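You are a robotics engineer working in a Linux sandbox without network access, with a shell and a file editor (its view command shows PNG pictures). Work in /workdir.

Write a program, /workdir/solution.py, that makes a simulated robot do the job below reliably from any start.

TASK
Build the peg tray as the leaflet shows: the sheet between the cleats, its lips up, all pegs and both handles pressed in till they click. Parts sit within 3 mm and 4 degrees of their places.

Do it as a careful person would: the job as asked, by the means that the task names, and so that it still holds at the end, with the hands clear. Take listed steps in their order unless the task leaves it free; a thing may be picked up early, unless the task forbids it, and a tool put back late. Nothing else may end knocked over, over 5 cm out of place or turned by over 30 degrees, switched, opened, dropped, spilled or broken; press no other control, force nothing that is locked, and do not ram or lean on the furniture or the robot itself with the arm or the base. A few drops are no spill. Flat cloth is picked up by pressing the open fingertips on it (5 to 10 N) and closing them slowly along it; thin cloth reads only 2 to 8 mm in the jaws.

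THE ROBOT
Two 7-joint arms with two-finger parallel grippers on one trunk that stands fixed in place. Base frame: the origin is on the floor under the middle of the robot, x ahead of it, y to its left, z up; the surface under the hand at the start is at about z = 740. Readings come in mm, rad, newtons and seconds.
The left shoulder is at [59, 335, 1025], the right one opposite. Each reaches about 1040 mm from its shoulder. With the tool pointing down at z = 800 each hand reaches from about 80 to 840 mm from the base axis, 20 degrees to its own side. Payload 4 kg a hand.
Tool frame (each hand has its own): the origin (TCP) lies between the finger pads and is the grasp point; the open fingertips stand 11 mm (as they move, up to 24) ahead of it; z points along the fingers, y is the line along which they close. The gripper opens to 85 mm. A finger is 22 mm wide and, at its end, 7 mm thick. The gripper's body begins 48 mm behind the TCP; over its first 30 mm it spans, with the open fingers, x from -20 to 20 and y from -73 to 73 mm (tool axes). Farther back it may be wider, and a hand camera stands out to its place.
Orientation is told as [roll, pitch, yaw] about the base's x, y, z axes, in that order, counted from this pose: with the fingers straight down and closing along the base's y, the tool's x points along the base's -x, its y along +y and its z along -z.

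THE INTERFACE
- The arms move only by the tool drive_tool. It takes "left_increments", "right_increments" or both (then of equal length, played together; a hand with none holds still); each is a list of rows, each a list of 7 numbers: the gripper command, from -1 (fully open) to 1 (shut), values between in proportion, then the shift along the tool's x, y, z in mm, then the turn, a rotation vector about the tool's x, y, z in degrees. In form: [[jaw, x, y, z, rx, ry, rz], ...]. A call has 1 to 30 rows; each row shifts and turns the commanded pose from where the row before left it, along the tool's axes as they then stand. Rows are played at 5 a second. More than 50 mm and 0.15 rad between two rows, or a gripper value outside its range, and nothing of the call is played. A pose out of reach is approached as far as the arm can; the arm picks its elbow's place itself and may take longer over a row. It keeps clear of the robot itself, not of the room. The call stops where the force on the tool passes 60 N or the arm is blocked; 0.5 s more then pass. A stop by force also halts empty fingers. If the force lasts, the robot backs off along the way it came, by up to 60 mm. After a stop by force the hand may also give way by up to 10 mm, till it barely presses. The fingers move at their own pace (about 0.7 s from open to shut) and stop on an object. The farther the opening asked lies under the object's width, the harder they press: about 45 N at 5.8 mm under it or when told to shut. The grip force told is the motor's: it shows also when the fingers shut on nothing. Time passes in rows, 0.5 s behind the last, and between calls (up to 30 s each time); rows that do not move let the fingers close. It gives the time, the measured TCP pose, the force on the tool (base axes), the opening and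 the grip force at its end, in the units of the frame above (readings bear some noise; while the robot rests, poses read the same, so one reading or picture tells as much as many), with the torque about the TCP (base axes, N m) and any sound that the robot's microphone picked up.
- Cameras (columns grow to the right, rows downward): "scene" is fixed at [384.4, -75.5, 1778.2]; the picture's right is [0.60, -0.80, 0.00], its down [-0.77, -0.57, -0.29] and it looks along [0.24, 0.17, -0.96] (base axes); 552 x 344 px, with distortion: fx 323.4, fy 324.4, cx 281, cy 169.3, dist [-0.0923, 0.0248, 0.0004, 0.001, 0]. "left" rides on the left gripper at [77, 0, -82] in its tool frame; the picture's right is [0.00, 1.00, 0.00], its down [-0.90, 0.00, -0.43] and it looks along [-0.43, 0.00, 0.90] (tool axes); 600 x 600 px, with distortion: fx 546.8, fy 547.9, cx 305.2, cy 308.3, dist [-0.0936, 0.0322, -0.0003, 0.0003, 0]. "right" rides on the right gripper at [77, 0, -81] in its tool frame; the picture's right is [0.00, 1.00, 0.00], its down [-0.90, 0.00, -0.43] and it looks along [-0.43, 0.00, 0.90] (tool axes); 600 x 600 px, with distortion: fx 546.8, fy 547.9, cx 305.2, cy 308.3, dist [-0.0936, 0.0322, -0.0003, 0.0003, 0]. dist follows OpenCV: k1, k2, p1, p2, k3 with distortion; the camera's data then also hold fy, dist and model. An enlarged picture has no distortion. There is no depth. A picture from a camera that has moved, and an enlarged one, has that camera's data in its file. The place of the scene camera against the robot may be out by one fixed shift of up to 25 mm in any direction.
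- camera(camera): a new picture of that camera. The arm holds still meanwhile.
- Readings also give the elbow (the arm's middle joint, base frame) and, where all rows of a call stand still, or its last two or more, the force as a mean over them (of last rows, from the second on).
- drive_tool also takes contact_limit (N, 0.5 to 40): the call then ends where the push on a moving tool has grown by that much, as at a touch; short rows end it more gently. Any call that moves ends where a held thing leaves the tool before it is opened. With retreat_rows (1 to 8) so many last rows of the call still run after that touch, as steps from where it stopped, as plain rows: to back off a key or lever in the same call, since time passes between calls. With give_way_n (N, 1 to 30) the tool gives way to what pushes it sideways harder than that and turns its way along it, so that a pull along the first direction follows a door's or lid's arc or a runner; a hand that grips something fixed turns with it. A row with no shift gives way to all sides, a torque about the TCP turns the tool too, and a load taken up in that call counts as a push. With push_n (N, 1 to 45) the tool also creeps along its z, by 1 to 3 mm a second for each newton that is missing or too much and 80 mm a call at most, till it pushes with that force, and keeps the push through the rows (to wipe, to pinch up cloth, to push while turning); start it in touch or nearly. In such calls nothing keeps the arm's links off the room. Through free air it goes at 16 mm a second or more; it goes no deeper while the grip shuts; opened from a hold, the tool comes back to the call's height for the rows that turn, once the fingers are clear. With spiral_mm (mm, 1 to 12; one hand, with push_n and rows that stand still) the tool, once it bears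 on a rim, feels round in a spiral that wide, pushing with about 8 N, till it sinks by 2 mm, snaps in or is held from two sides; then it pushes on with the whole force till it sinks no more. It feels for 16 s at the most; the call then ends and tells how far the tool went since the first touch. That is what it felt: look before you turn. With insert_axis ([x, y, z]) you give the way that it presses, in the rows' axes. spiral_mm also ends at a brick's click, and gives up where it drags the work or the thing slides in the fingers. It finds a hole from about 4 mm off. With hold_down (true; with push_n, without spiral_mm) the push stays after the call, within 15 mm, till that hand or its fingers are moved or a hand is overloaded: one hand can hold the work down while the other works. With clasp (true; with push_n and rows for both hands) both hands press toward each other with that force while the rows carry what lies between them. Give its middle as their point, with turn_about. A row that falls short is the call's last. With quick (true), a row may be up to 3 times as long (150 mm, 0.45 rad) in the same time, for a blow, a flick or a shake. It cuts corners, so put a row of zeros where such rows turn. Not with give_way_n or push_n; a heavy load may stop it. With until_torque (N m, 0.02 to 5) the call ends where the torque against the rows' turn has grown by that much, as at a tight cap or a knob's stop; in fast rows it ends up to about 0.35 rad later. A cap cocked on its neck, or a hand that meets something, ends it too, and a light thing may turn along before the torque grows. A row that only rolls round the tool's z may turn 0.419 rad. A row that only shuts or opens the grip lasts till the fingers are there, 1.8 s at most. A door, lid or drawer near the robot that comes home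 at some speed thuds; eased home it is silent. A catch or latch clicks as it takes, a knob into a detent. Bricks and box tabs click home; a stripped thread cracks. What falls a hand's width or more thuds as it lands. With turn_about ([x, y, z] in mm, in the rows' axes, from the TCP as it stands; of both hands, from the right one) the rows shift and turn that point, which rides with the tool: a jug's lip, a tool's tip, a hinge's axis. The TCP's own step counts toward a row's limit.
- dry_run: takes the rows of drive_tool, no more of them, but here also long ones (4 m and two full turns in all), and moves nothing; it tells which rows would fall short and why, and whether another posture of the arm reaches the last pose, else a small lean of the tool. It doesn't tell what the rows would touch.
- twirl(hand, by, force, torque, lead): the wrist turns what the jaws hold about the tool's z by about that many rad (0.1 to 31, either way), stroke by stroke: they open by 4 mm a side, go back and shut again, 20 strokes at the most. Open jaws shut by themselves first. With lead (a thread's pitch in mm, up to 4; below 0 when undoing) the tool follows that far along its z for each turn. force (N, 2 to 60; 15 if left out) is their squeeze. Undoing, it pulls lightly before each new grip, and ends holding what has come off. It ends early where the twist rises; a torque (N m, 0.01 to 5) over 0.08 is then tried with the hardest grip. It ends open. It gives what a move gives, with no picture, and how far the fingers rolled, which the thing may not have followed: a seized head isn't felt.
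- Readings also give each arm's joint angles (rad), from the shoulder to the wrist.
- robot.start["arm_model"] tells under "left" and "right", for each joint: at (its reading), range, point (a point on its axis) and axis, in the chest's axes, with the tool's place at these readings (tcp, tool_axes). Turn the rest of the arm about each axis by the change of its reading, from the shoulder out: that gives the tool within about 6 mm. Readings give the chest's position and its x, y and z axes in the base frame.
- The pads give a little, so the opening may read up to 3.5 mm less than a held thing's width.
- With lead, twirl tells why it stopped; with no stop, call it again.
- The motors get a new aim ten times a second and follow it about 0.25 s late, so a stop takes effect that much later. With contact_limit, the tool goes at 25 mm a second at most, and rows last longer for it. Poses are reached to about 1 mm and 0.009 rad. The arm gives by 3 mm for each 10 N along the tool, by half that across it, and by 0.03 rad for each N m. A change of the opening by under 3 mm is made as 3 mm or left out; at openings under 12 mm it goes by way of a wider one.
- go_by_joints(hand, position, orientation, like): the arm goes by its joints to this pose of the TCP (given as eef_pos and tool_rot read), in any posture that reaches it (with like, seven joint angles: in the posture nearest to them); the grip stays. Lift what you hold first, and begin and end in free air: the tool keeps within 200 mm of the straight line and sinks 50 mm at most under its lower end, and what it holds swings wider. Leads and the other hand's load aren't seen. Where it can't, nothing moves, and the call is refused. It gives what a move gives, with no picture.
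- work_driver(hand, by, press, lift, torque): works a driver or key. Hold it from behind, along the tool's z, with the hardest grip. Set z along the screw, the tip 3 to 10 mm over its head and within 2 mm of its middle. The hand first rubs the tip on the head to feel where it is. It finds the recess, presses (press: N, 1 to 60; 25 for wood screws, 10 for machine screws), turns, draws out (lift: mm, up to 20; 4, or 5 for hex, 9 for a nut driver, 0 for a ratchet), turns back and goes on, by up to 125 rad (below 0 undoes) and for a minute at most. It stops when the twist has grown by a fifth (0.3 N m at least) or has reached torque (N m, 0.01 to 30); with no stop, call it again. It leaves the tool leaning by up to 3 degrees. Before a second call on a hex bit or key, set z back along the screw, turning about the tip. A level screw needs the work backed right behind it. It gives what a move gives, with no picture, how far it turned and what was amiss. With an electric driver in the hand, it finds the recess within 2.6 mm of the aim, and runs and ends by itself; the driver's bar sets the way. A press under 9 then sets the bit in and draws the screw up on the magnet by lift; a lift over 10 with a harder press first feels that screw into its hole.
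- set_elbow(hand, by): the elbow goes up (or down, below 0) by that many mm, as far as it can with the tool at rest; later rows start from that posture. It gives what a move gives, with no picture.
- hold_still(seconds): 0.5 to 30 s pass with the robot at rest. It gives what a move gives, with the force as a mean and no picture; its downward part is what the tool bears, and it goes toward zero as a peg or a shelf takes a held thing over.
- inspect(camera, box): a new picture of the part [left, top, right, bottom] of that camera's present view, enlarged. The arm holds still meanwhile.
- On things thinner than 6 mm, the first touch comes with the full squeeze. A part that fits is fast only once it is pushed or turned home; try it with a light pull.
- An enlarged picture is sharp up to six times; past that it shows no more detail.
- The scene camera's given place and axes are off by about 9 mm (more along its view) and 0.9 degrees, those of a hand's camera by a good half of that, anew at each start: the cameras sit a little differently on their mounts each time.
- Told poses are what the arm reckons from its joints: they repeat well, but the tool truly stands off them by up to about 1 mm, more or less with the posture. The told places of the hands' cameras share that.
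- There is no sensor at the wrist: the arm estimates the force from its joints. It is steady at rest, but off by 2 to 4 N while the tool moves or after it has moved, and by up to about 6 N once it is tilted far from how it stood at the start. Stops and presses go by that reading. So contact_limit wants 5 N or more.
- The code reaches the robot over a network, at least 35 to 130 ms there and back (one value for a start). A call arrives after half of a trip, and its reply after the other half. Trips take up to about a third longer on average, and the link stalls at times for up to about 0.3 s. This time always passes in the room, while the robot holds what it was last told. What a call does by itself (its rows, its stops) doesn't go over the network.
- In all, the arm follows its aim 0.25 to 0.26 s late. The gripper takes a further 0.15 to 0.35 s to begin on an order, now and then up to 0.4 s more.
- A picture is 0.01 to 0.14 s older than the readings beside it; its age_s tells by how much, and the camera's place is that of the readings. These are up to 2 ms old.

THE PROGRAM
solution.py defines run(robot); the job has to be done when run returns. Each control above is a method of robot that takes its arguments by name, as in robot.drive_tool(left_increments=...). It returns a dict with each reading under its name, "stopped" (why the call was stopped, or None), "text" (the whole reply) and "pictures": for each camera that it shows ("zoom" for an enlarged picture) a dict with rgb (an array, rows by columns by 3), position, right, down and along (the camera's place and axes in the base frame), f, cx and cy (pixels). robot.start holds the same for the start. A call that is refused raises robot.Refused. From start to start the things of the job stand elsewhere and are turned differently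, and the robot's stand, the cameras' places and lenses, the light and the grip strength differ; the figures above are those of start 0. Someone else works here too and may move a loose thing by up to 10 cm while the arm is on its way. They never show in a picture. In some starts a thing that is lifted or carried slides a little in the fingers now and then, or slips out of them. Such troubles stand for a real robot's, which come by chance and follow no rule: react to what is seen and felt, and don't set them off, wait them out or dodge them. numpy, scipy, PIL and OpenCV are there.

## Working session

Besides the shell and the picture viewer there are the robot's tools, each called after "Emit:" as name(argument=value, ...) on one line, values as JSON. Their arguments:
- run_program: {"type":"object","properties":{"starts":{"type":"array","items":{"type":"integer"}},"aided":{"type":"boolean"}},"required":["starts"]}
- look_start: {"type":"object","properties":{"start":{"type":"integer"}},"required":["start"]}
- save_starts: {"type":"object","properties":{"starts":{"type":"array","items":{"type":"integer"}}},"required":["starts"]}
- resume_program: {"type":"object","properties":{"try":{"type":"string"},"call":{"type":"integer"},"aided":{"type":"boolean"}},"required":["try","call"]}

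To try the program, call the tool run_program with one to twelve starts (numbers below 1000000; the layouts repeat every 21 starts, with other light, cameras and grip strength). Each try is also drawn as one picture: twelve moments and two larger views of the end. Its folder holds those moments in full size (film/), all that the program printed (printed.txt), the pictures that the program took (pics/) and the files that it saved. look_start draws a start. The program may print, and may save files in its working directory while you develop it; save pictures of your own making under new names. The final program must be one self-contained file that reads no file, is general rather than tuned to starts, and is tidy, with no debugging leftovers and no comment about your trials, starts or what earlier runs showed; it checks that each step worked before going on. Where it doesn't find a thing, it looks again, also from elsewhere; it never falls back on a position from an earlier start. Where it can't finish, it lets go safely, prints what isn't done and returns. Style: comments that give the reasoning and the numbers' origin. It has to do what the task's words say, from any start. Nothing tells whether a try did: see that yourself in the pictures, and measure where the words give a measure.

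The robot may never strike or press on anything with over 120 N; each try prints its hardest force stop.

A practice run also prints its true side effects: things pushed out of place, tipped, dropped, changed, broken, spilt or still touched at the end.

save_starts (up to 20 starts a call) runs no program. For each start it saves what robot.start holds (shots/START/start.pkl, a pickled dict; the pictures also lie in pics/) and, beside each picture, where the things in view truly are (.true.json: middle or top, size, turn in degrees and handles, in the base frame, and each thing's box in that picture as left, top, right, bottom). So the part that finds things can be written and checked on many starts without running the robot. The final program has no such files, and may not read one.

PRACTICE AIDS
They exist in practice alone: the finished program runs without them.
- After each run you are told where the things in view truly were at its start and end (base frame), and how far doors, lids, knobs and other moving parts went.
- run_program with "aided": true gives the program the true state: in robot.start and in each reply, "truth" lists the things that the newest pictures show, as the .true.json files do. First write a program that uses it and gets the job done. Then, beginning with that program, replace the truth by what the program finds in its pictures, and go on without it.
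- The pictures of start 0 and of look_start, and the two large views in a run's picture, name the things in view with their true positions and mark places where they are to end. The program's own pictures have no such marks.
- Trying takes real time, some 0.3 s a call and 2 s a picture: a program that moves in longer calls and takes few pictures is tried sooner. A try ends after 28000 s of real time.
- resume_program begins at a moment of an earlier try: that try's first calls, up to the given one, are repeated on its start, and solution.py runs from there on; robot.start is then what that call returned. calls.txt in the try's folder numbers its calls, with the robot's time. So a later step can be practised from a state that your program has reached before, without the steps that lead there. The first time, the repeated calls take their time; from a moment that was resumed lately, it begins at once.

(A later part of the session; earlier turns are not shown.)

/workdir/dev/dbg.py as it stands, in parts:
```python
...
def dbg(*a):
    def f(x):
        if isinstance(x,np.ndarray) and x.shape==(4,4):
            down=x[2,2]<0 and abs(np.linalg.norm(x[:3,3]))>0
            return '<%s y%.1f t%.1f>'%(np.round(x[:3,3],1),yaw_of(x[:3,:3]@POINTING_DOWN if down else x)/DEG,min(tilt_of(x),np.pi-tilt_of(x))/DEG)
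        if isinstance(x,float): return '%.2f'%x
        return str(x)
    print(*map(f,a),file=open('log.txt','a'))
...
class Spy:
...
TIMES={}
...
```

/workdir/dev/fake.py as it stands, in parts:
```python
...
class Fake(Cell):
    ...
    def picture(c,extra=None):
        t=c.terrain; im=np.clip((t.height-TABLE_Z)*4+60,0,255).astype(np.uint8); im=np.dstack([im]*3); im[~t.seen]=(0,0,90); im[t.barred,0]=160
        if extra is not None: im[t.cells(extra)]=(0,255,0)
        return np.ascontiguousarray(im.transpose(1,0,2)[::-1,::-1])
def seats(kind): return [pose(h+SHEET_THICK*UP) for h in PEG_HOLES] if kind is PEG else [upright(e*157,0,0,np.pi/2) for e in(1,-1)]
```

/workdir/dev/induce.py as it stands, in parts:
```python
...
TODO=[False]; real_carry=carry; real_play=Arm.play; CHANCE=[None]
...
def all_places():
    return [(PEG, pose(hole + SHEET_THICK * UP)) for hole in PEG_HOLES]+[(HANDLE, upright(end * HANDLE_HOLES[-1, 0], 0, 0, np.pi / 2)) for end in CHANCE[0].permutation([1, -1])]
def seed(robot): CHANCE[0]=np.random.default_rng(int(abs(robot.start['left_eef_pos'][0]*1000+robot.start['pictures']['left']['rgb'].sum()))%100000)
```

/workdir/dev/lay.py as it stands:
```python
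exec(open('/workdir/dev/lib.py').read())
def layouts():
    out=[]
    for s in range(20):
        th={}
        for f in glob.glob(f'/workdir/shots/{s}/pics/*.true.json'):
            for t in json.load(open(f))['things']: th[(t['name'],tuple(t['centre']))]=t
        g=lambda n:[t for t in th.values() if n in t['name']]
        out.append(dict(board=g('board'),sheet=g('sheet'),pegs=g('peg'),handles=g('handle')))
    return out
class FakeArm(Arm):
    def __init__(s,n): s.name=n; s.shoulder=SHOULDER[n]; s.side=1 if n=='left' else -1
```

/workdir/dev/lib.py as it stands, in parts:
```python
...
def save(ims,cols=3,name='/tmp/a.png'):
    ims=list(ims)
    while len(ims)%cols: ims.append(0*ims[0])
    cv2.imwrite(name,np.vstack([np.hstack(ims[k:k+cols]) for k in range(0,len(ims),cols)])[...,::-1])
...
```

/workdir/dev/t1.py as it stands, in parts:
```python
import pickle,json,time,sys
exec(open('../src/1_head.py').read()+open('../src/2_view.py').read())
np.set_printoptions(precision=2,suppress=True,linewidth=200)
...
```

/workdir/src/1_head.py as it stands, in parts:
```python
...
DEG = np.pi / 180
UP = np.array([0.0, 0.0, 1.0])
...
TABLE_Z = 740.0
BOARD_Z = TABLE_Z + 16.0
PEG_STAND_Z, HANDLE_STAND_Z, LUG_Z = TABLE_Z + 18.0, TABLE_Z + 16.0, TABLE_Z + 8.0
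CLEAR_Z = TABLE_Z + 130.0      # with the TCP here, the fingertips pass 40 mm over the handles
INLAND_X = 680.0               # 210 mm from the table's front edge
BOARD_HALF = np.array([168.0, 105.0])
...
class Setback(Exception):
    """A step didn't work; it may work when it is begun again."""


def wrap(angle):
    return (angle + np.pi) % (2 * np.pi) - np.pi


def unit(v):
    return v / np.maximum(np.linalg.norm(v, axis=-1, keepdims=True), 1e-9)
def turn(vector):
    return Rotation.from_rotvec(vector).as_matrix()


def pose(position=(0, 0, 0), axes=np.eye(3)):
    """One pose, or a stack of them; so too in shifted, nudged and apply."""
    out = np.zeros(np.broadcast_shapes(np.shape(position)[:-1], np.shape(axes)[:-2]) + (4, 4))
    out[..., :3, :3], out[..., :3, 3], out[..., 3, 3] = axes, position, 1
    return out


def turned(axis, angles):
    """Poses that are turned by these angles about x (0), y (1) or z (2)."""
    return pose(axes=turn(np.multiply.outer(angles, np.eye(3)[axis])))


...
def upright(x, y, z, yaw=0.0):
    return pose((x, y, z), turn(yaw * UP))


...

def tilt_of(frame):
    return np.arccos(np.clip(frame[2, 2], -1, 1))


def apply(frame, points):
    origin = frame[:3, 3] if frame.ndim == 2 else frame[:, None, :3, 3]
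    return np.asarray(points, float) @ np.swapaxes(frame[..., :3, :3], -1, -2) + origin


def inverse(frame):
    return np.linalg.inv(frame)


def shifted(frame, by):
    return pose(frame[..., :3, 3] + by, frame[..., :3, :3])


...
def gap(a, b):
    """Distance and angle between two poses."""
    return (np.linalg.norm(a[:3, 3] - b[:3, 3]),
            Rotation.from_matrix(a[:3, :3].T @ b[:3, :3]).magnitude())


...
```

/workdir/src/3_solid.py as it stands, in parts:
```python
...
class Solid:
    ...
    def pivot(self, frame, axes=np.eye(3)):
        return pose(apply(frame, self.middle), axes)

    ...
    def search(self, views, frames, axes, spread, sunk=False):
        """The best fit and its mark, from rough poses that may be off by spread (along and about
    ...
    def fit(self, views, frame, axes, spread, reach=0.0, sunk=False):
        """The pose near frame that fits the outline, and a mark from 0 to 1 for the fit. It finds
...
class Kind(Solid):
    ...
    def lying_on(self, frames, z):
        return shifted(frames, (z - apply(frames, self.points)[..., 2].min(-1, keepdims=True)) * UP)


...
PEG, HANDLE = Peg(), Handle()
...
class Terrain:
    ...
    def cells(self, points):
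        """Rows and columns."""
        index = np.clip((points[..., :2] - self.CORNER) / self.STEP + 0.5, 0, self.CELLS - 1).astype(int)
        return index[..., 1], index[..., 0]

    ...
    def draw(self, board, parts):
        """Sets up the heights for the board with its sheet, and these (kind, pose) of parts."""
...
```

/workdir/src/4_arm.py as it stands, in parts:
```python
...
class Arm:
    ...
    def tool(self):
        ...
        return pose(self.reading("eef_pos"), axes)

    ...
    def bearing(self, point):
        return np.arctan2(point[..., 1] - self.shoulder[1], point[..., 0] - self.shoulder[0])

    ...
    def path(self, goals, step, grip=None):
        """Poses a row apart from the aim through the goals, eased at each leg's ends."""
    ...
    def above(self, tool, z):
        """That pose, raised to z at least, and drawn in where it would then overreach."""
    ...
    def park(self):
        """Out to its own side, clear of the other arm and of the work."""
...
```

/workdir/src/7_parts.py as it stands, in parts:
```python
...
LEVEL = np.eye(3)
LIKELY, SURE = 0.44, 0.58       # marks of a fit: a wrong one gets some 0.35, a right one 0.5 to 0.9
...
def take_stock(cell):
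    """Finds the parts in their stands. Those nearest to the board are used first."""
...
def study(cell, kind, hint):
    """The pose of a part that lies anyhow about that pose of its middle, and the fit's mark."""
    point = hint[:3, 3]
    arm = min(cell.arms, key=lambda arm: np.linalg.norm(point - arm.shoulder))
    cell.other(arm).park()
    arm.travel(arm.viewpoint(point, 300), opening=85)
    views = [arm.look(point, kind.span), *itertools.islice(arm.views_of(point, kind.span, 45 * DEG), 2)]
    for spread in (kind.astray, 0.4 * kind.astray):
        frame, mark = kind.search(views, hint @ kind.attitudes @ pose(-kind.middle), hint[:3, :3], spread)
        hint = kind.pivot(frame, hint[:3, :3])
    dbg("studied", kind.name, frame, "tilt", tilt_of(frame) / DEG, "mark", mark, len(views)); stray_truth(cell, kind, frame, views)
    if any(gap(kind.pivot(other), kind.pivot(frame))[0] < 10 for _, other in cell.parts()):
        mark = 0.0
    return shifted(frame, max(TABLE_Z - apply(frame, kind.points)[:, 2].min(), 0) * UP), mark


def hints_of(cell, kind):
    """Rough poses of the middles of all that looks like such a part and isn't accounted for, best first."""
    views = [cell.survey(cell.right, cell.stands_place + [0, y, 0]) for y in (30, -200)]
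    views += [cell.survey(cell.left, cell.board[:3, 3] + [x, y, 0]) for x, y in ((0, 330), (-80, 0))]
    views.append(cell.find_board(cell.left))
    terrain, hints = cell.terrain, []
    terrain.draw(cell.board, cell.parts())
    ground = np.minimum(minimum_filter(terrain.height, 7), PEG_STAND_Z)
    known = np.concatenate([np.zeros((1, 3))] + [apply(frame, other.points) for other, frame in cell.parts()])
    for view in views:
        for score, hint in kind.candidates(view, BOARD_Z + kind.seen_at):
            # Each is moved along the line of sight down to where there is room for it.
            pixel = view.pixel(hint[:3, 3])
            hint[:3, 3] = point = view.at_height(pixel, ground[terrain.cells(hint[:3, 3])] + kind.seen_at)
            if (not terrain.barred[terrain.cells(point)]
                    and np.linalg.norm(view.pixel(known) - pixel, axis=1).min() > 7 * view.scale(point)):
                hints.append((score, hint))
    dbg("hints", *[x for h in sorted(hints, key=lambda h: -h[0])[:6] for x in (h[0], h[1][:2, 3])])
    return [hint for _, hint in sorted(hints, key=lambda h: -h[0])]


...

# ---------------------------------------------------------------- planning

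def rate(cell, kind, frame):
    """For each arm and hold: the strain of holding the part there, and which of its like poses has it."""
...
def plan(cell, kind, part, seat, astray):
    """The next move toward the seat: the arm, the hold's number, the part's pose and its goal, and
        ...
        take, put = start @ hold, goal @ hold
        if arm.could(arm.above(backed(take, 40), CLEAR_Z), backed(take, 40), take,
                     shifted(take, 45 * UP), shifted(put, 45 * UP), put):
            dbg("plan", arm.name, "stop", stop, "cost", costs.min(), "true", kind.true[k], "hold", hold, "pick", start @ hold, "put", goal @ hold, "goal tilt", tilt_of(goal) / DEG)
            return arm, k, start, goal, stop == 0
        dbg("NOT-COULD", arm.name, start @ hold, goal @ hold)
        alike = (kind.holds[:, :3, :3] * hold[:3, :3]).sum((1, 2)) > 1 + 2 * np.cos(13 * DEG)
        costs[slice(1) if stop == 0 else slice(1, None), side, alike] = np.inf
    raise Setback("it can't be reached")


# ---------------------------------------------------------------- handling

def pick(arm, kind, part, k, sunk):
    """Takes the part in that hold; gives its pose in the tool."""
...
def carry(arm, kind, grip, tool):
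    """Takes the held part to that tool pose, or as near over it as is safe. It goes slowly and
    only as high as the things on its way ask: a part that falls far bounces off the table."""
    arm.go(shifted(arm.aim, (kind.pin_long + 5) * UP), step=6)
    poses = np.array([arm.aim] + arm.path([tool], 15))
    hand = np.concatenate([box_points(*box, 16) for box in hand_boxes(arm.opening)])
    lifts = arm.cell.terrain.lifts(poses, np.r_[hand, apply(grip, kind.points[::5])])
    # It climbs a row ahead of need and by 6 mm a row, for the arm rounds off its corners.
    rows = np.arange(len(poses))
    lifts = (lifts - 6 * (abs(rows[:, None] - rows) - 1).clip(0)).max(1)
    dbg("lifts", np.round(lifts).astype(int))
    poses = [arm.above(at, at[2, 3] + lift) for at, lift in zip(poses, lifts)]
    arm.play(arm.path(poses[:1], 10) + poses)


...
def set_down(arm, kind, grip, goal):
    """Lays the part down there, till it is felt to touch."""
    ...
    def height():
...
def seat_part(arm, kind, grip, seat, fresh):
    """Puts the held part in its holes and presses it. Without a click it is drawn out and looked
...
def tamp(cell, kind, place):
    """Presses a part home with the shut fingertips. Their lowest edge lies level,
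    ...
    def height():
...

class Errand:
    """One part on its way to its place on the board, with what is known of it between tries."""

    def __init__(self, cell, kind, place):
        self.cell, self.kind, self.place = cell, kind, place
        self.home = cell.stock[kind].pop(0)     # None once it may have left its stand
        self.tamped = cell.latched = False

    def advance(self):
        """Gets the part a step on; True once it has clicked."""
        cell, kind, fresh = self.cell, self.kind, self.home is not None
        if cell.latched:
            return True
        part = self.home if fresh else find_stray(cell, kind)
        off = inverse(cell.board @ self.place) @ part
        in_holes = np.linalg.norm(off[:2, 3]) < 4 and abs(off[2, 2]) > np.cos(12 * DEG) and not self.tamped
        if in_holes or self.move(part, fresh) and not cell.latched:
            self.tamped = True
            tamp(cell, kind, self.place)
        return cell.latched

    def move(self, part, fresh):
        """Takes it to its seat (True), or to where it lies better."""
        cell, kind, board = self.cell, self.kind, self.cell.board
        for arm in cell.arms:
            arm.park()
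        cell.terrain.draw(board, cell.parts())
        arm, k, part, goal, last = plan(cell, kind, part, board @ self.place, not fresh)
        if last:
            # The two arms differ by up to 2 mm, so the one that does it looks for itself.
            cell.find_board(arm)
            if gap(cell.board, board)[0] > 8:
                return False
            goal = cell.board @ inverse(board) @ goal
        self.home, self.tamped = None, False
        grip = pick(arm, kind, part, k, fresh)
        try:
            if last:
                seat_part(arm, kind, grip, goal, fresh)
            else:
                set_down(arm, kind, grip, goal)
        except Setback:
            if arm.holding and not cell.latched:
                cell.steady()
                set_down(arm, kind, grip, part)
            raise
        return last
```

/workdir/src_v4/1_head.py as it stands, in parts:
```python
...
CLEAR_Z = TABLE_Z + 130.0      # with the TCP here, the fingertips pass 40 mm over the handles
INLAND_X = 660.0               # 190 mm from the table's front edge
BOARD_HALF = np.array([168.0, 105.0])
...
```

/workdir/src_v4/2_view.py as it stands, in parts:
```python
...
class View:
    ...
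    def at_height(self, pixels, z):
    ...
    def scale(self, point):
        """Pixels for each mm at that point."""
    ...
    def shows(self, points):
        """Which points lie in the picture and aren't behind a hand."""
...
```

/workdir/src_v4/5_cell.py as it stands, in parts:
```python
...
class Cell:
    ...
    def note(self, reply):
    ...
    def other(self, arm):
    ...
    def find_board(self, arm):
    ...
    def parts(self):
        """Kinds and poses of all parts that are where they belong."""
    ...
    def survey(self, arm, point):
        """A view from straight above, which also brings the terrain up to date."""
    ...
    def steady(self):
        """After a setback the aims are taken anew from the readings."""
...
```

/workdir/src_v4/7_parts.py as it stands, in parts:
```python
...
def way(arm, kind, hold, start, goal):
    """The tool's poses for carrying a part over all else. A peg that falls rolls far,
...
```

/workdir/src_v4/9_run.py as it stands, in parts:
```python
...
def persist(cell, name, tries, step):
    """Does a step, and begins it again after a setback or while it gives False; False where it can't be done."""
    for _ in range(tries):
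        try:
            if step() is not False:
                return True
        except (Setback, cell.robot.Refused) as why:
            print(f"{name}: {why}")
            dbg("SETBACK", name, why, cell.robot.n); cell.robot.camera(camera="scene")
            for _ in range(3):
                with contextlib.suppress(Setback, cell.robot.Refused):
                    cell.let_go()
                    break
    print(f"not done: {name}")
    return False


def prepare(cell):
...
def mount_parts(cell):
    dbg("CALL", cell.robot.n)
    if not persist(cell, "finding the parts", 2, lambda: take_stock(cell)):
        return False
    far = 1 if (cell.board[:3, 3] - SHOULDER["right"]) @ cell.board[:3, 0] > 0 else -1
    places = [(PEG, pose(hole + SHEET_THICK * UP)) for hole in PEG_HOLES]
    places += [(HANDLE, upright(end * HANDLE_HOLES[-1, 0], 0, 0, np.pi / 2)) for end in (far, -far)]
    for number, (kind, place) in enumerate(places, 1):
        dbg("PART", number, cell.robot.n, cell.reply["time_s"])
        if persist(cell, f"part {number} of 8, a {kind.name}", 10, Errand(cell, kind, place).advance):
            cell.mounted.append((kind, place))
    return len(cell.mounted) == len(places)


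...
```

Emit:
run_program(starts=[2,3,6,9,10,1], aided=true)

```text
start 2: the program ran to its end; ended at 511 s after 247 calls; force stops 0; side effects: none; picture: runs/031_start2/film.png
truly, at the start (base frame, mm): tray board middle [705.0, 181.0, 750.0], turned 1.0 degrees; facing sheet middle [738.0, 419.0, 749.0], turned -179.0 degrees; locating peg middle [555.0, -102.0, 761.0], turned -90.0 degrees; locating peg middle [555.0, -150.0, 761.0], turned -90.0 degrees; locating peg middle [555.0, -198.0, 761.0], turned -90.0 degrees; locating peg middle [605.0, -102.0, 761.0], turned -90.0 degrees; locating peg middle [605.0, -150.0, 761.0], turned -90.0 degrees; locating peg middle [605.0, -198.0, 761.0], turned -90.0 degrees; carrying handle middle [740.0, -115.0, 775.0], turned -90.0 degrees; carrying handle middle [740.0, -185.0, 775.0], turned -90.0 degrees
truly, at the end (base frame, mm): tray board middle [705.0, 181.0, 750.0], turned 1.0 degrees; facing sheet middle [706.0, 181.0, 765.0], turned -178.0 degrees; locating peg middle [622.0, 50.0, 755.0], turned 165.0 degrees; locating peg middle [680.0, 25.0, 753.0], turned -62.0 degrees; locating peg middle [555.0, -198.0, 761.0], turned -101.0 degrees; locating peg middle [606.0, -8.0, 756.0], turned -71.0 degrees; locating peg middle [650.0, 42.0, 753.0], turned -4.0 degrees; locating peg middle [694.0, -12.0, 756.0], turned -44.0 degrees; carrying handle middle [607.0, 70.0, 758.0], turned -59.0 degrees; carrying handle middle [906.0, 136.0, 765.0], turned 177.0 degrees

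start 3: the program ran to its end; ended at 523 s after 255 calls; force stops 0; side effects: none; picture: runs/031_start3/film.png
truly, at the start (base frame, mm): tray board middle [693.0, 244.0, 750.0], turned 170.0 degrees; facing sheet middle [705.0, 599.0, 749.0], turned -128.0 degrees; locating peg middle [555.0, -52.0, 761.0], turned -90.0 degrees; locating peg middle [555.0, -100.0, 761.0], turned -90.0 degrees; locating peg middle [555.0, -148.0, 761.0], turned -90.0 degrees; locating peg middle [605.0, -52.0, 761.0], turned -90.0 degrees; locating peg middle [605.0, -100.0, 761.0], turned -90.0 degrees; locating peg middle [605.0, -148.0, 761.0], turned -90.0 degrees; carrying handle middle [740.0, -65.0, 775.0], turned -90.0 degrees; carrying handle middle [740.0, -135.0, 775.0], turned -90.0 degrees
truly, at the end (base frame, mm): tray board middle [693.0, 244.0, 750.0], turned 170.0 degrees; facing sheet middle [694.0, 244.0, 765.0], turned 171.0 degrees; locating peg middle [505.0, 2.0, 753.0], turned 33.0 degrees; locating peg middle [688.0, 278.0, 771.0], turned -13.0 degrees; locating peg middle [544.0, 31.0, 753.0], turned -175.0 degrees; locating peg middle [615.0, -9.0, 753.0], turned -2.0 degrees; locating peg middle [662.0, 123.0, 756.0], turned -36.0 degrees; locating peg middle [588.0, 199.0, 771.0], turned -109.0 degrees; carrying handle middle [656.0, 35.0, 746.0], turned 87.0 degrees; carrying handle middle [740.0, -136.0, 775.0], turned -90.0 degrees
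sheet: the sheet isn't where it was

start 6: the program ran to its end; ended at 507 s after 251 calls; force stops 0; side effects: none; picture: runs/031_start6/film.png
truly, at the start (base frame, mm): tray board middle [679.0, 174.0, 750.0], turned 145.0 degrees; facing sheet middle [732.0, 572.0, 749.0], turned -170.0 degrees; locating peg middle [555.0, -52.0, 761.0], turned -90.0 degrees; locating peg middle [555.0, -100.0, 761.0], turned -90.0 degrees; locating peg middle [555.0, -148.0, 761.0], turned -90.0 degrees; locating peg middle [605.0, -52.0, 761.0], turned -90.0 degrees; locating peg middle [605.0, -100.0, 761.0], turned -90.0 degrees; locating peg middle [605.0, -148.0, 761.0], turned -90.0 degrees; carrying handle middle [740.0, -65.0, 775.0], turned -90.0 degrees; carrying handle middle [740.0, -135.0, 775.0], turned -90.0 degrees
truly, at the end (base frame, mm): tray board middle [679.0, 174.0, 750.0], turned 145.0 degrees; facing sheet middle [679.0, 174.0, 765.0], turned 145.0 degrees; locating peg middle [555.0, -51.0, 761.0], turned -63.0 degrees; locating peg middle [640.0, -68.0, 753.0], turned -136.0 degrees; locating peg middle [580.0, 10.0, 753.0], turned -102.0 degrees; locating peg middle [787.0, 155.0, 772.0], turned -18.0 degrees; locating peg middle [558.0, 100.0, 753.0], turned -156.0 degrees; locating peg middle [622.0, 202.0, 771.0], turned -20.0 degrees; carrying handle middle [740.0, -66.0, 775.0], turned -90.0 degrees; carrying handle middle [732.0, -107.0, 762.0], turned 97.0 degrees

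start 9: the program ran to its end; ended at 511 s after 243 calls; force stops 0; side effects: none; picture: runs/031_start9/film.png
truly, at the start (base frame, mm): tray board middle [639.0, 195.0, 750.0], turned -81.0 degrees; facing sheet middle [694.0, 549.0, 749.0], turned 9.0 degrees; locating peg middle [555.0, -52.0, 761.0], turned -90.0 degrees; locating peg middle [555.0, -100.0, 761.0], turned -90.0 degrees; locating peg middle [555.0, -148.0, 761.0], turned -90.0 degrees; locating peg middle [605.0, -52.0, 761.0], turned -90.0 degrees; locating peg middle [605.0, -100.0, 761.0], turned -90.0 degrees; locating peg middle [605.0, -148.0, 761.0], turned -90.0 degrees; carrying handle middle [740.0, -65.0, 775.0], turned -90.0 degrees; carrying handle middle [740.0, -135.0, 775.0], turned -90.0 degrees
truly, at the end (base frame, mm): tray board middle [638.0, 195.0, 750.0], turned -81.0 degrees; facing sheet middle [639.0, 195.0, 765.0], turned 100.0 degrees; locating peg middle [499.0, 40.0, 753.0], turned -60.0 degrees; locating peg middle [585.0, 135.0, 771.0], turned -8.0 degrees; locating peg middle [543.0, -12.0, 755.0], turned 15.0 degrees; locating peg middle [714.0, -35.0, 753.0], turned -44.0 degrees; locating peg middle [657.0, 101.0, 771.0], turned -34.0 degrees; locating peg middle [605.0, -147.0, 761.0], turned -79.0 degrees; carrying handle middle [676.0, 12.0, 755.0], turned -81.0 degrees; carrying handle middle [683.0, 107.0, 764.0], turned 78.0 degrees

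start 10: the program ran to its end; ended at 508 s after 250 calls; force stops 0; side effects: pt handle1 on the floor; picture: runs/031_start10/film.png
truly, at the start (base frame, mm): tray board middle [682.0, 126.0, 750.0], turned 10.0 degrees; facing sheet middle [687.0, 440.0, 749.0], turned 16.0 degrees; locating peg middle [555.0, -102.0, 761.0], turned -90.0 degrees; locating peg middle [555.0, -150.0, 761.0], turned -90.0 degrees; locating peg middle [555.0, -198.0, 761.0], turned -90.0 degrees; locating peg middle [605.0, -102.0, 761.0], turned -90.0 degrees; locating peg middle [605.0, -150.0, 761.0], turned -90.0 degrees; locating peg middle [605.0, -198.0, 761.0], turned -90.0 degrees; carrying handle middle [740.0, -115.0, 775.0], turned -90.0 degrees; carrying handle middle [740.0, -185.0, 775.0], turned -90.0 degrees
truly, at the end (base frame, mm): tray board middle [682.0, 126.0, 750.0], turned 10.0 degrees; facing sheet middle [682.0, 126.0, 765.0], turned 10.0 degrees; locating peg middle [516.0, -55.0, 756.0], turned -111.0 degrees; locating peg middle [597.0, 189.0, 771.0], turned 29.0 degrees; locating peg middle [609.0, -125.0, 774.0], turned 4.0 degrees; locating peg middle [601.0, -56.0, 753.0], turned -175.0 degrees; locating peg middle [651.0, -26.0, 756.0], turned -68.0 degrees; locating peg middle [604.0, -198.0, 761.0], turned -78.0 degrees; carrying handle middle [757.0, -42.0, 746.0], turned 99.0 degrees; carrying handle middle [266.0, 23.0, 34.0], turned -171.0 degrees

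start 1: the program ran to its end; ended at 539 s after 251 calls; force stops 0; side effects: none; picture: runs/031_start1/film.png
truly, at the start (base frame, mm): tray board middle [651.0, 194.0, 750.0], turned -82.0 degrees; facing sheet middle [670.0, 601.0, 749.0], turned 67.0 degrees; locating peg middle [555.0, -52.0, 761.0], turned -90.0 degrees; locating peg middle [555.0, -100.0, 761.0], turned -90.0 degrees; locating peg middle [555.0, -148.0, 761.0], turned -90.0 degrees; locating peg middle [605.0, -52.0, 761.0], turned -90.0 degrees; locating peg middle [605.0, -100.0, 761.0], turned -90.0 degrees; locating peg middle [605.0, -148.0, 761.0], turned -90.0 degrees; carrying handle middle [740.0, -65.0, 775.0], turned -90.0 degrees; carrying handle middle [740.0, -135.0, 775.0], turned -90.0 degrees
truly, at the end (base frame, mm): tray board middle [651.0, 194.0, 750.0], turned -82.0 degrees; facing sheet middle [651.0, 194.0, 765.0], turned -82.0 degrees; locating peg middle [610.0, -12.0, 756.0], turned 68.0 degrees; locating peg middle [589.0, 215.0, 771.0], turned 50.0 degrees; locating peg middle [579.0, 171.0, 774.0], turned -52.0 degrees; locating peg middle [707.0, 113.0, 774.0], turned 20.0 degrees; locating peg middle [691.0, 161.0, 774.0], turned 17.0 degrees; locating peg middle [642.0, -103.0, 754.0], turned 0.0 degrees; carrying handle middle [704.0, 10.0, 754.0], turned -82.0 degrees; carrying handle middle [651.0, 291.0, 764.0], turned 98.0 degrees
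```

```bash
cd /workdir; for s in 2 3 6 9 10 1; do echo == $s; grep -E "INDUCED|SETBACK|NOTE|refit" runs/031_start$s/log.txt | grep -v "SETBACK induced" | sed 's/refit.* /r/' | tr '\n' ' ' | sed 's/INDUCED/\n/g' | cut -c1-130; echo; grep LIE runs/031_start$s/log.txt | tail -1; done; grep lifts runs/031_start10/log.txt
```

```text
== 2
r0.95 
 peg 9 20 <[605.    5.9 780.2] y150.3 t0.2> r0.95 
 peg 3 27 <[558.4 -80.8 778.4] y137.5 t0.3> r0.95 
 peg 11 24 <[652.6 -16.6 780.5] y149.7 t0.3> r0.95 
 peg 8 32 <[589.  -62.1 778.3] y147.6 t0.1> r0.95 
 peg 19 30 <[740.2  25.  781.9] y153.8 t0.3> r0.95 
 peg 0 37 <[ 555.  -198.6  778. ] y128.9 t0.0> r0.67 
 handle 19 31 <[613.9  73.  790.5] y59.3 t1.8> r0.70 
 handle 26 32 <[843.3 137.5 793.5] y-99.7 t4.5> 

LIE [('peg', 622, 50, 755, 127), ('peg', 680, 25, 753, 90), ('peg', 650, 42, 753, 90), ('peg', 694, -12, 756, 180), ('dle', 607, 70, 758, 83), ('dle', 906, 136, 765, 142)]
== 3
SETBACK sheet the sheet isn't where it was 33 r0.95 
 peg 0 30 <[605.1 -52.6 780.1] y140.0 t0.1> r0.95       NOTE [111 drive_tool 235.2] stopped in row 9 (left hand): the held thing l
 peg 17 26 <[716.5 110.1 789.2] y161.4 t0.3> r0.95 
 peg 18 31 <[664.6 139.6 796. ] y164.7 t0.1> r0.95 
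 peg 22 26 <[676.9 174.4 796.5] y168.4 t0.0> r0.95 
 peg 25 35 <[603.5 197.6 794.8] y170.6 t0.2> r0.95 
 peg 19 29 <[577.5 103.6 782.9] y158.7 t0.0> r0.54 
 handle 9 30 <[680.2  31.5 774.7] y23.2 t2.6> r0.61 
 handle 2 29 <[ 739.8 -128.9  774.7] y1.2 t0.5> 

LIE [('peg', 505, 2, 753, 90), ('peg', 688, 278, 771, 90), ('peg', 544, 31, 753, 90), ('peg', 615, -9, 753, 90), ('peg', 588, 199, 771, 90), ('dle', 656, 35, 746, 92)]
== 6
r0.95 
 peg 19 23 <[773.9 141.3 784.2] y164.1 t0.0> r0.95 
 peg 2 19 <[561.  -47.6 778.3] y142.0 t0.1> r0.95 
 peg 12 26 <[653.4  50.3 796. ] y152.0 t0.0> r0.95 
 peg 5 21 <[574.5 -51.6 778.5] y145.1 t0.1> r0.95 
 peg 24 32 <[620.1 189.  783.2] y168.5 t0.2> r0.95 
 peg 10 27 <[559.9 -22.9 779.5] y149.2 t0.2> r0.74 
 handle 1 21 <[739.4 -65.1 774. ] y-0.0 t0.1> r0.60 
 handle 3 33 <[ 726.4 -114.5  774.3] y2.8 t0.2> 

LIE [('peg', 640, -68, 753, 59), ('peg', 580, 10, 753, 90), ('peg', 787, 155, 772, 134), ('peg', 558, 100, 753, 58), ('peg', 622, 202, 771, 90), ('dle', 732, -107, 762, 92)]
== 9
r0.95 
 peg 8 17 <[654.1  25.6 780.7] y149.7 t0.2> r0.95 
 peg 8 15 <[585.1  30.3 796. ] y153.1 t0.1> r0.95 
 peg 15 26 <[655.   85.2 781.7] y158.2 t0.0> r0.95 
 peg 17 24 <[582.6 121.9 790.8] y163.1 t0.0> r0.95 
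 peg 1 35 <[ 605.  -148.3  778. ] y140.1 t0.3> r0.95 
 peg 9 34 <[559.6 -40.6 778.7] y149.1 t0.2> r0.54 
 handle 9 13 <[676.   22.1 779.5] y7.9 t0.1> r0.65 
 handle 16 38 <[683.7  71.1 794.4] y-176.1 t0.1> 

LIE [('peg', 499, 40, 753, 90), ('peg', 585, 135, 771, 90), ('peg', 543, -12, 755, 127), ('peg', 714, -35, 753, 90), ('peg', 657, 101, 771, 90), ('dle', 676, 12, 755, 70), ('dle', 683, 107, 764, 92)]
== 10
r0.95 
 peg 4 15 <[601.8 -65.1 778.8] y-154.4 t0.2> r0.95 
 peg 5 22 <[559.1 -51.3 782.4] y141.0 t0.1> r0.95 
 peg 10 21 <[647.4 -35.6 780.9] y150.0 t0.1> r0.95 
 peg 16 28 <[626.6  46.3 796.4] y154.3 t0.0> r0.95 
 peg 0 28 <[ 604.9 -196.9  778. ] y140.5 t0.3> r0.95 
 peg 5 34 <[ 580.5 -152.4  778.3] y134.5 t0.1> r0.73 
 handle 10 34 <[762.  -34.6 777.6] y27.5 t8.7> r0.57 
 handle 27 34 <[558.8  56.9 794.3] y-95.4 t0.0>       NOTE [246 drive_tool 495.3] heard: thud, thud 

LIE [('peg', 516, -55, 756, 158), ('peg', 597, 189, 771, 96), ('peg', 609, -125, 774, 158), ('peg', 601, -56, 753, 90), ('dle', 757, -42, 746, 92), ('dle', 266, 23, 34, 92)]
== 1
r0.95 
 peg 13 17 <[699.8  83.3 784. ] y156.1 t0.0> r0.95 
 peg 10 15 <[601.3  55.2 791.7] y154.0 t0.1> r0.95 
 peg 18 26 <[674.5 124.7 782.8] y161.2 t0.0> r0.95 
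 peg 19 24 <[595.1 150.2 783.9] y164.8 t0.0> r0.95 
 peg 3 35 <[ 606.7 -126.6  778.3] y142.1 t0.1> r0.95 
 peg 24 33 <[579.3 187.7 796.3] y169.7 t0.1> r0.69 
 handle 7 13 <[698.9  -1.1 777.6] y5.3 t0.0> r0.82 
 handle 31 38 <[641.2 284.  779.8] y-172.8 t0.0> 

LIE [('peg', 610, -12, 756, 158), ('peg', 589, 215, 771, 90), ('peg', 707, 113, 774, 158), ('peg', 691, 161, 774, 180), ('peg', 642, -103, 754, 105), ('dle', 704, 10, 754, 72), ('dle', 651, 291, 764, 92)]
lifts [ 2  2  2  1  0  2  8 14 14 14 13 11  5]
lifts [ 2  2  2  2  5 11 17 17 17 17 16 10  4  0  0  0  0  0  0  0]
lifts [ 1  1  1  1  0  0  0  0  0  0  1  7 13 13 13 13 12  6  0]
lifts [ 2  2  2  1  1  1  0  0  0  4 10 16 16 16 15 15  9  3  0  0  0  0  0  0  0  0]
lifts [ 3  3  6 12 18 24 28 34 34 34 28 25 20 14  8  2  1  7 13 13 13 13 12 12  6  0]
lifts [ 2  2  2  1  1  1  0  0  0  0  0  0  0  0  3  9 15 15 15 15 14  8  2  0  0  0  0  0  0  0  0  0]
lifts [ 2  3  3  3  0  0  0  0  0  3  9 15 21 21 21 21 20 19 13  7  9 15 16 16 16 16 16 16 15  9  3  0]
lifts [ 2  2  2  1  1  1  1  2  2  2  1  1  1  1  5 11 17 17 17 17 16 10  4  9 15 15 15 14 14 13  7  1]
```

```bash
cd /workdir; export OMP_NUM_THREADS=1 OPENBLAS_NUM_THREADS=1; cat > dev/cov2.py <<'E'
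exec(open('/workdir/dev/fake.py').read())
VERBOSE=False
rng=np.random.default_rng(int(sys.argv[1])); kind=PEG; res=[]; ims=[]
for run in (('031_start3','031_start9'),('031_start10','031_start6'))[int(sys.argv[1])]:
    c=Fake(run); c.stock[PEG]=c.stock[PEG][2:]; c.mounted=[(PEG,seats(PEG)[0])]; t=c.terrain; t.draw(c.board,c.parts()); bad=[]
    n=0
    while n<70:
        p=np.r_[rng.uniform(500,800),rng.uniform(-150,300),0]; z=t.height[t.cells(p)]
        if z not in (740,758) or z==758 and t.stands[t.cells(p)] : continue
        tilt=rng.choice([90,58,127,158,180],p=[.55,.1,.1,.15,.1])
        f=kind.lying_on(pose(p)@turned(2,rng.uniform(0,7))@turned(1,tilt*DEG),z+0.0)
        def hit(f): P=apply(f,kind.points); return (P[:,2]<t.height[t.cells(P)]-0.6).any()
        if hit(f): continue
        d=turn(rng.uniform(0,7)*UP)[:,0]
        for k in range(80):
            if hit(shifted(f,d)): break
            f=shifted(f,d)
        else: continue
        if t.height[t.cells(f[:3,3])]!=z: continue
        n+=1; r=rate(c,kind,f)[0]; ok=np.isfinite(r).any(); res.append((tilt,z,ok,np.isfinite(r[:,kind.true]).any()))
        if not ok: bad.append(apply(f,kind.points))
    ims.append(cv2.resize(c.picture(np.concatenate(bad) if bad else None)[130:360,300:650],None,fx=2,fy=2,interpolation=0))
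res=np.array(res,float)
for tl in np.unique(res[:,0]):
    for z in (740,758):
        m=(res[:,0]==tl)&(res[:,1]==z); print(tl,z,m.sum(),res[m,2:].sum(0))
save(ims,2,'/tmp/c%s.png'%sys.argv[1])
E
(python3 dev/cov2.py 0 > /tmp/o0 & python3 dev/cov2.py 1 > /tmp/o1; wait); paste /tmp/o0 /tmp/o1; python3 -c "
import cv2,numpy as np; cv2.imwrite('/tmp/a.png',np.vstack([cv2.imread('/tmp/c%d.png'%k) for k in (0,1)]))"
```

```text
58.0 740 10 [10.  5.]	58.0 740 10 [9. 4.]
58.0 758 0 [0. 0.]	58.0 758 0 [0. 0.]
90.0 740 77 [77. 22.]	90.0 740 80 [78. 32.]
90.0 758 0 [0. 0.]	90.0 758 0 [0. 0.]
127.0 740 13 [13.  4.]	127.0 740 10 [10.  5.]
127.0 758 0 [0. 0.]	127.0 758 0 [0. 0.]
158.0 740 27 [27. 25.]	158.0 740 26 [26. 22.]
158.0 758 0 [0. 0.]	158.0 758 0 [0. 0.]
180.0 740 13 [13. 13.]	180.0 740 14 [14. 14.]
180.0 758 0 [0. 0.]	180.0 758 0 [0. 0.]
```

View /tmp/a.png

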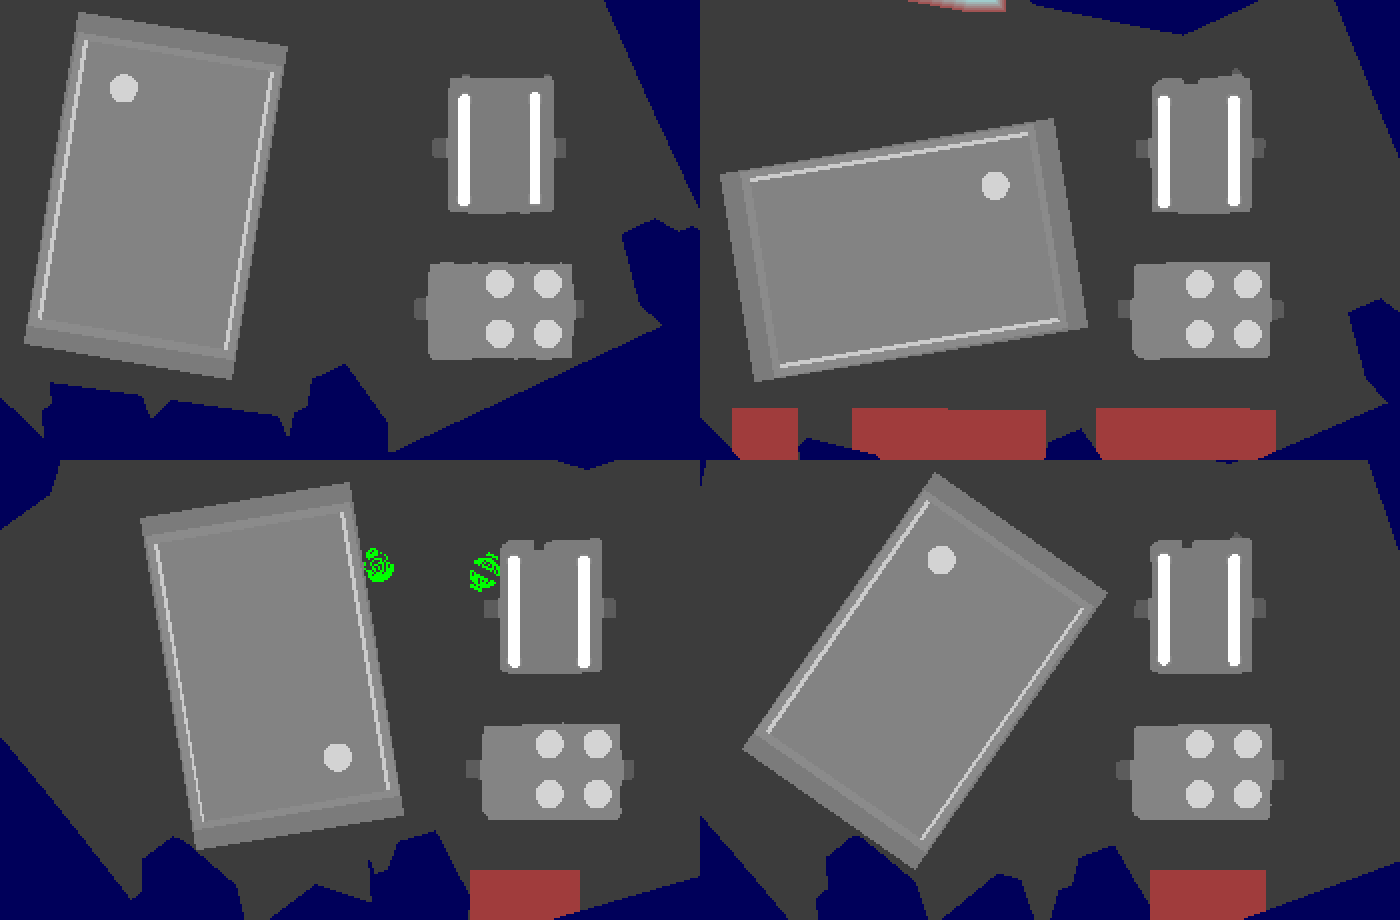

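```bash
cd /workdir; export OMP_NUM_THREADS=1 OPENBLAS_NUM_THREADS=1; cat > dev/sub.py <<'E'
def sub(p,*pairs):
    p='/workdir/src/'+p; s=open(p).read()
    for a,b in pairs:
        assert s.count(a)==1,(p,a,s.count(a)); s=s.replace(a,b)
    open(p,'w').write(s)
def between(p,a,b,new):
    p='/workdir/src/'+p; s=open(p).read(); i=s.index(a); j=len(s) if b is None else s.index(b,i)
    open(p,'w').write(s[:i]+new+s[j:])
E
python3 - <<'E'
exec(open('/workdir/dev/sub.py').read())
sub('1_head.py',('''    """A step didn't work; it may work when it is begun again."""
''','''    """A step didn't work; it may work when it is begun again."""
    tries = 1


class Impasse(Setback):
    """Nothing was moved, so another try is much less likely to help; it counts as several."""
    tries = 5
'''),("INLAND_X = 680.0               # 210 mm","INLAND_X = 660.0               # 190 mm"))
sub('7_parts.py',
('''    if any(gap(kind.pivot(other), kind.pivot(frame))[0] < 10 for _, other in cell.parts()):
        mark = 0.0
    return shifted(frame, max(TABLE_Z - apply(frame, kind.points)[:, 2].min(), 0) * UP), mark
''','''    below = max(TABLE_Z - apply(frame, kind.points)[:, 2].min(), 0)
    if below > 5 or any(gap(kind.pivot(other), kind.pivot(frame))[0] < 10 for _, other in cell.parts()):
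        mark = 0.0
    return shifted(frame, below * UP), mark
'''),
('raise Setback("it can\'t be reached")\n\n\n# ---','raise Impasse("it can\'t be reached")\n\n\n# ---'),
("""    poses = np.array([arm.aim] + arm.path([tool], 15))
""","""    # A place near the table's front edge is approached from behind.
    behind = [arm.above(shifted(tool, [INLAND_X - tool[0, 3], 0, 0]), 0)] if tool[0, 3] < INLAND_X - 60 else []
    poses = np.array([arm.aim] + arm.path([*behind, tool], 15))
"""))
between('7_parts.py','def hints_of','# ---------------------------------------------------------------- planning','''def hints_of(cell, kind, holes, aside):
    """Rough poses of the middles of all that looks like such a part and isn't accounted for, best
    first. It may well have dropped into one of these holes. The views are taken so far aside."""
    views = [cell.survey(cell.right, cell.stands_place + [aside / 2, y, 0]) for y in (30 - aside / 2, -200 - aside)]
    views += [cell.survey(cell.left, cell.board[:3, 3] + [x + aside / 2, y, 0]) for x, y in ((0, 330 + aside), (-80, aside))]
    views.append(cell.find_board(cell.left))
    terrain, hints = cell.terrain, []
    terrain.draw(cell.board, cell.parts())
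    ground = np.minimum(minimum_filter(terrain.height, 7), PEG_STAND_Z)
    known = np.concatenate([np.zeros((1, 3))] + [apply(frame, other.points) for other, frame in cell.parts()])
    for view in views:
        for frame in holes:
            if view.shows(apply(frame, kind.points)).all():
                found, mark = kind.search([view], [frame] * 5, LEVEL, 0.2 * kind.astray, True)
                if mark > LIKELY:
                    hints.append((2 * mark, kind.pivot(found, frame[:3, :3])))
        for score, hint in kind.candidates(view, BOARD_Z + kind.seen_at):
            # Each is moved along the line of sight down to where there is room for it.
            pixel = view.pixel(hint[:3, 3])
            hint[:3, 3] = point = view.at_height(pixel, ground[terrain.cells(hint[:3, 3])] + kind.seen_at)
            if (not terrain.barred[terrain.cells(point)]
                    and np.linalg.norm(view.pixel(known) - pixel, axis=1).min() > 7 * view.scale(point)):
                hints.append((score, hint))
    dbg("hints", *[x for h in sorted(hints, key=lambda h: -h[0])[:6] for x in (float(h[0]), h[1][:2, 3])])
    return [hint for _, hint in sorted(hints, key=lambda h: -h[0])]


def find_stray(cell, kind, holes):
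    """Seeks a part that has been let go of, all over the table; then once more from elsewhere."""
    cell.left.park()
    cell.right.park()
    cell.note(cell.robot.hold_still(seconds=8))     # a peg rolls for some 10 s
    fits, tried = [(None, 0.0)], []
    for aside in (0, 160):
        most = len(tried) + 4
        for hint in hints_of(cell, kind, holes, aside):
            if len(tried) < most and fits[-1][1] < SURE and all(gap(hint, other)[0] > 18 for other in tried):
                tried.append(hint)
                fits.append(study(cell, kind, hint))
        frame, mark = max(fits, key=lambda fit: fit[1])
        if mark > (LIKELY + SURE) / 2 or aside and mark > LIKELY:
            return frame
    raise Impasse("it isn't to be seen")


''')
between('7_parts.py','class Errand',None,'''class Errand:
    """One part on its way to its place on the board, with what is known of it between tries."""

    def __init__(self, cell, kind, place):
        self.cell, self.kind, self.place = cell, kind, place
        self.home = cell.stock[kind].pop(0)
        self.fresh = True       # it hasn't been reached for yet
        self.laid = None        # where it has just been laid down
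        self.tamped = cell.latched = False

    def locate(self):
        cell, kind, laid, self.laid = self.cell, self.kind, self.laid, None
        if self.fresh:
            return self.home
        if laid is not None:
            cell.note(cell.robot.hold_still(seconds=4))
            frame, mark = study(cell, kind, kind.pivot(laid, upright(0, 0, 0, heading_of(laid[:3, 0]))[:3, :3]))
            if mark > SURE:
                return frame
        return find_stray(cell, kind, [self.home, cell.board @ self.place])

    def advance(self):
        """Gets the part a step on; True once it has clicked."""
        cell, kind = self.cell, self.kind
        if cell.latched:
            return True
        part = self.locate()
        off = inverse(cell.board @ self.place) @ part
        in_holes = np.linalg.norm(off[:2, 3]) < 4 and off[2, 2] > np.cos(12 * DEG) and not self.tamped
        if in_holes or self.move(part) and not cell.latched:
            self.tamped = True
            tamp(cell, kind, self.place)
        return cell.latched

    def move(self, part):
        """Takes it to its seat (True), or to where it lies better."""
        cell, kind, board, fresh = self.cell, self.kind, self.cell.board, self.fresh
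        for arm in cell.arms:
            arm.park()
        cell.terrain.draw(board, cell.parts())
        arm, k, part, goal, last = plan(cell, kind, part, board @ self.place, not fresh)
        if last:
            # The two arms differ by up to 2 mm, so the one that does it looks for itself.
            cell.find_board(arm)
            if gap(cell.board, board)[0] > 8:
                return False
            goal = cell.board @ inverse(board) @ goal
        self.fresh = self.tamped = False
        grip = pick(arm, kind, part, k, fresh)
        try:
            if last:
                seat_part(arm, kind, grip, goal, fresh)
            else:
                set_down(arm, kind, grip, goal)
                self.laid = goal
        except Setback:
            if arm.holding and not cell.latched:
                cell.steady()
                set_down(arm, kind, grip, part)
            raise
        return last
''')
sub('1_head.py',('def tilt_of(frame):','def heading_of(way):\n    return np.arctan2(way[..., 1], way[..., 0])\n\n\ndef tilt_of(frame):'))
sub('4_arm.py',("return np.arctan2(point[..., 1] - self.shoulder[1], point[..., 0] - self.shoulder[0])","return heading_of(point - self.shoulder)"))
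sub('9_run.py',("""    for _ in range(tries):
        try:
            if step() is not False:
                return True
        except (Setback, cell.robot.Refused) as why:
""","""    while tries > 0:
        try:
            if step() is not False:
                return True
            tries -= 1
        except (Setback, cell.robot.Refused) as why:
            tries -= getattr(why, "tries", 1)
"""),('a {kind.name}", 10,','a {kind.name}", 14,'))
E
cat dev/induce.py - > dev/e8.py <<'E'
def run(robot):
    robot = Spy(robot); cell = Cell(robot); seed(robot)
    if not (prepare(cell) and persist(cell, "finding the parts", 2, lambda: take_stock(cell))): return
    places=all_places()
    for number in [CHANCE[0].integers(6),6,7]:
        kind, place = places[number]; TODO[0]=True
        dbg("PART", number, cell.robot.n, cell.reply["time_s"])
        if persist(cell, f"part {number}", 7, Errand(cell, kind, place).advance):
            cell.mounted.append((kind, place)); dbg('DONE part', number, cell.reply['time_s'])
    import time; dbg("DONE", len(cell.mounted), cell.reply["time_s"], TIMES, time.process_time())
E
dev/mk.sh dev/e8.py
```

```text
(no output)
```

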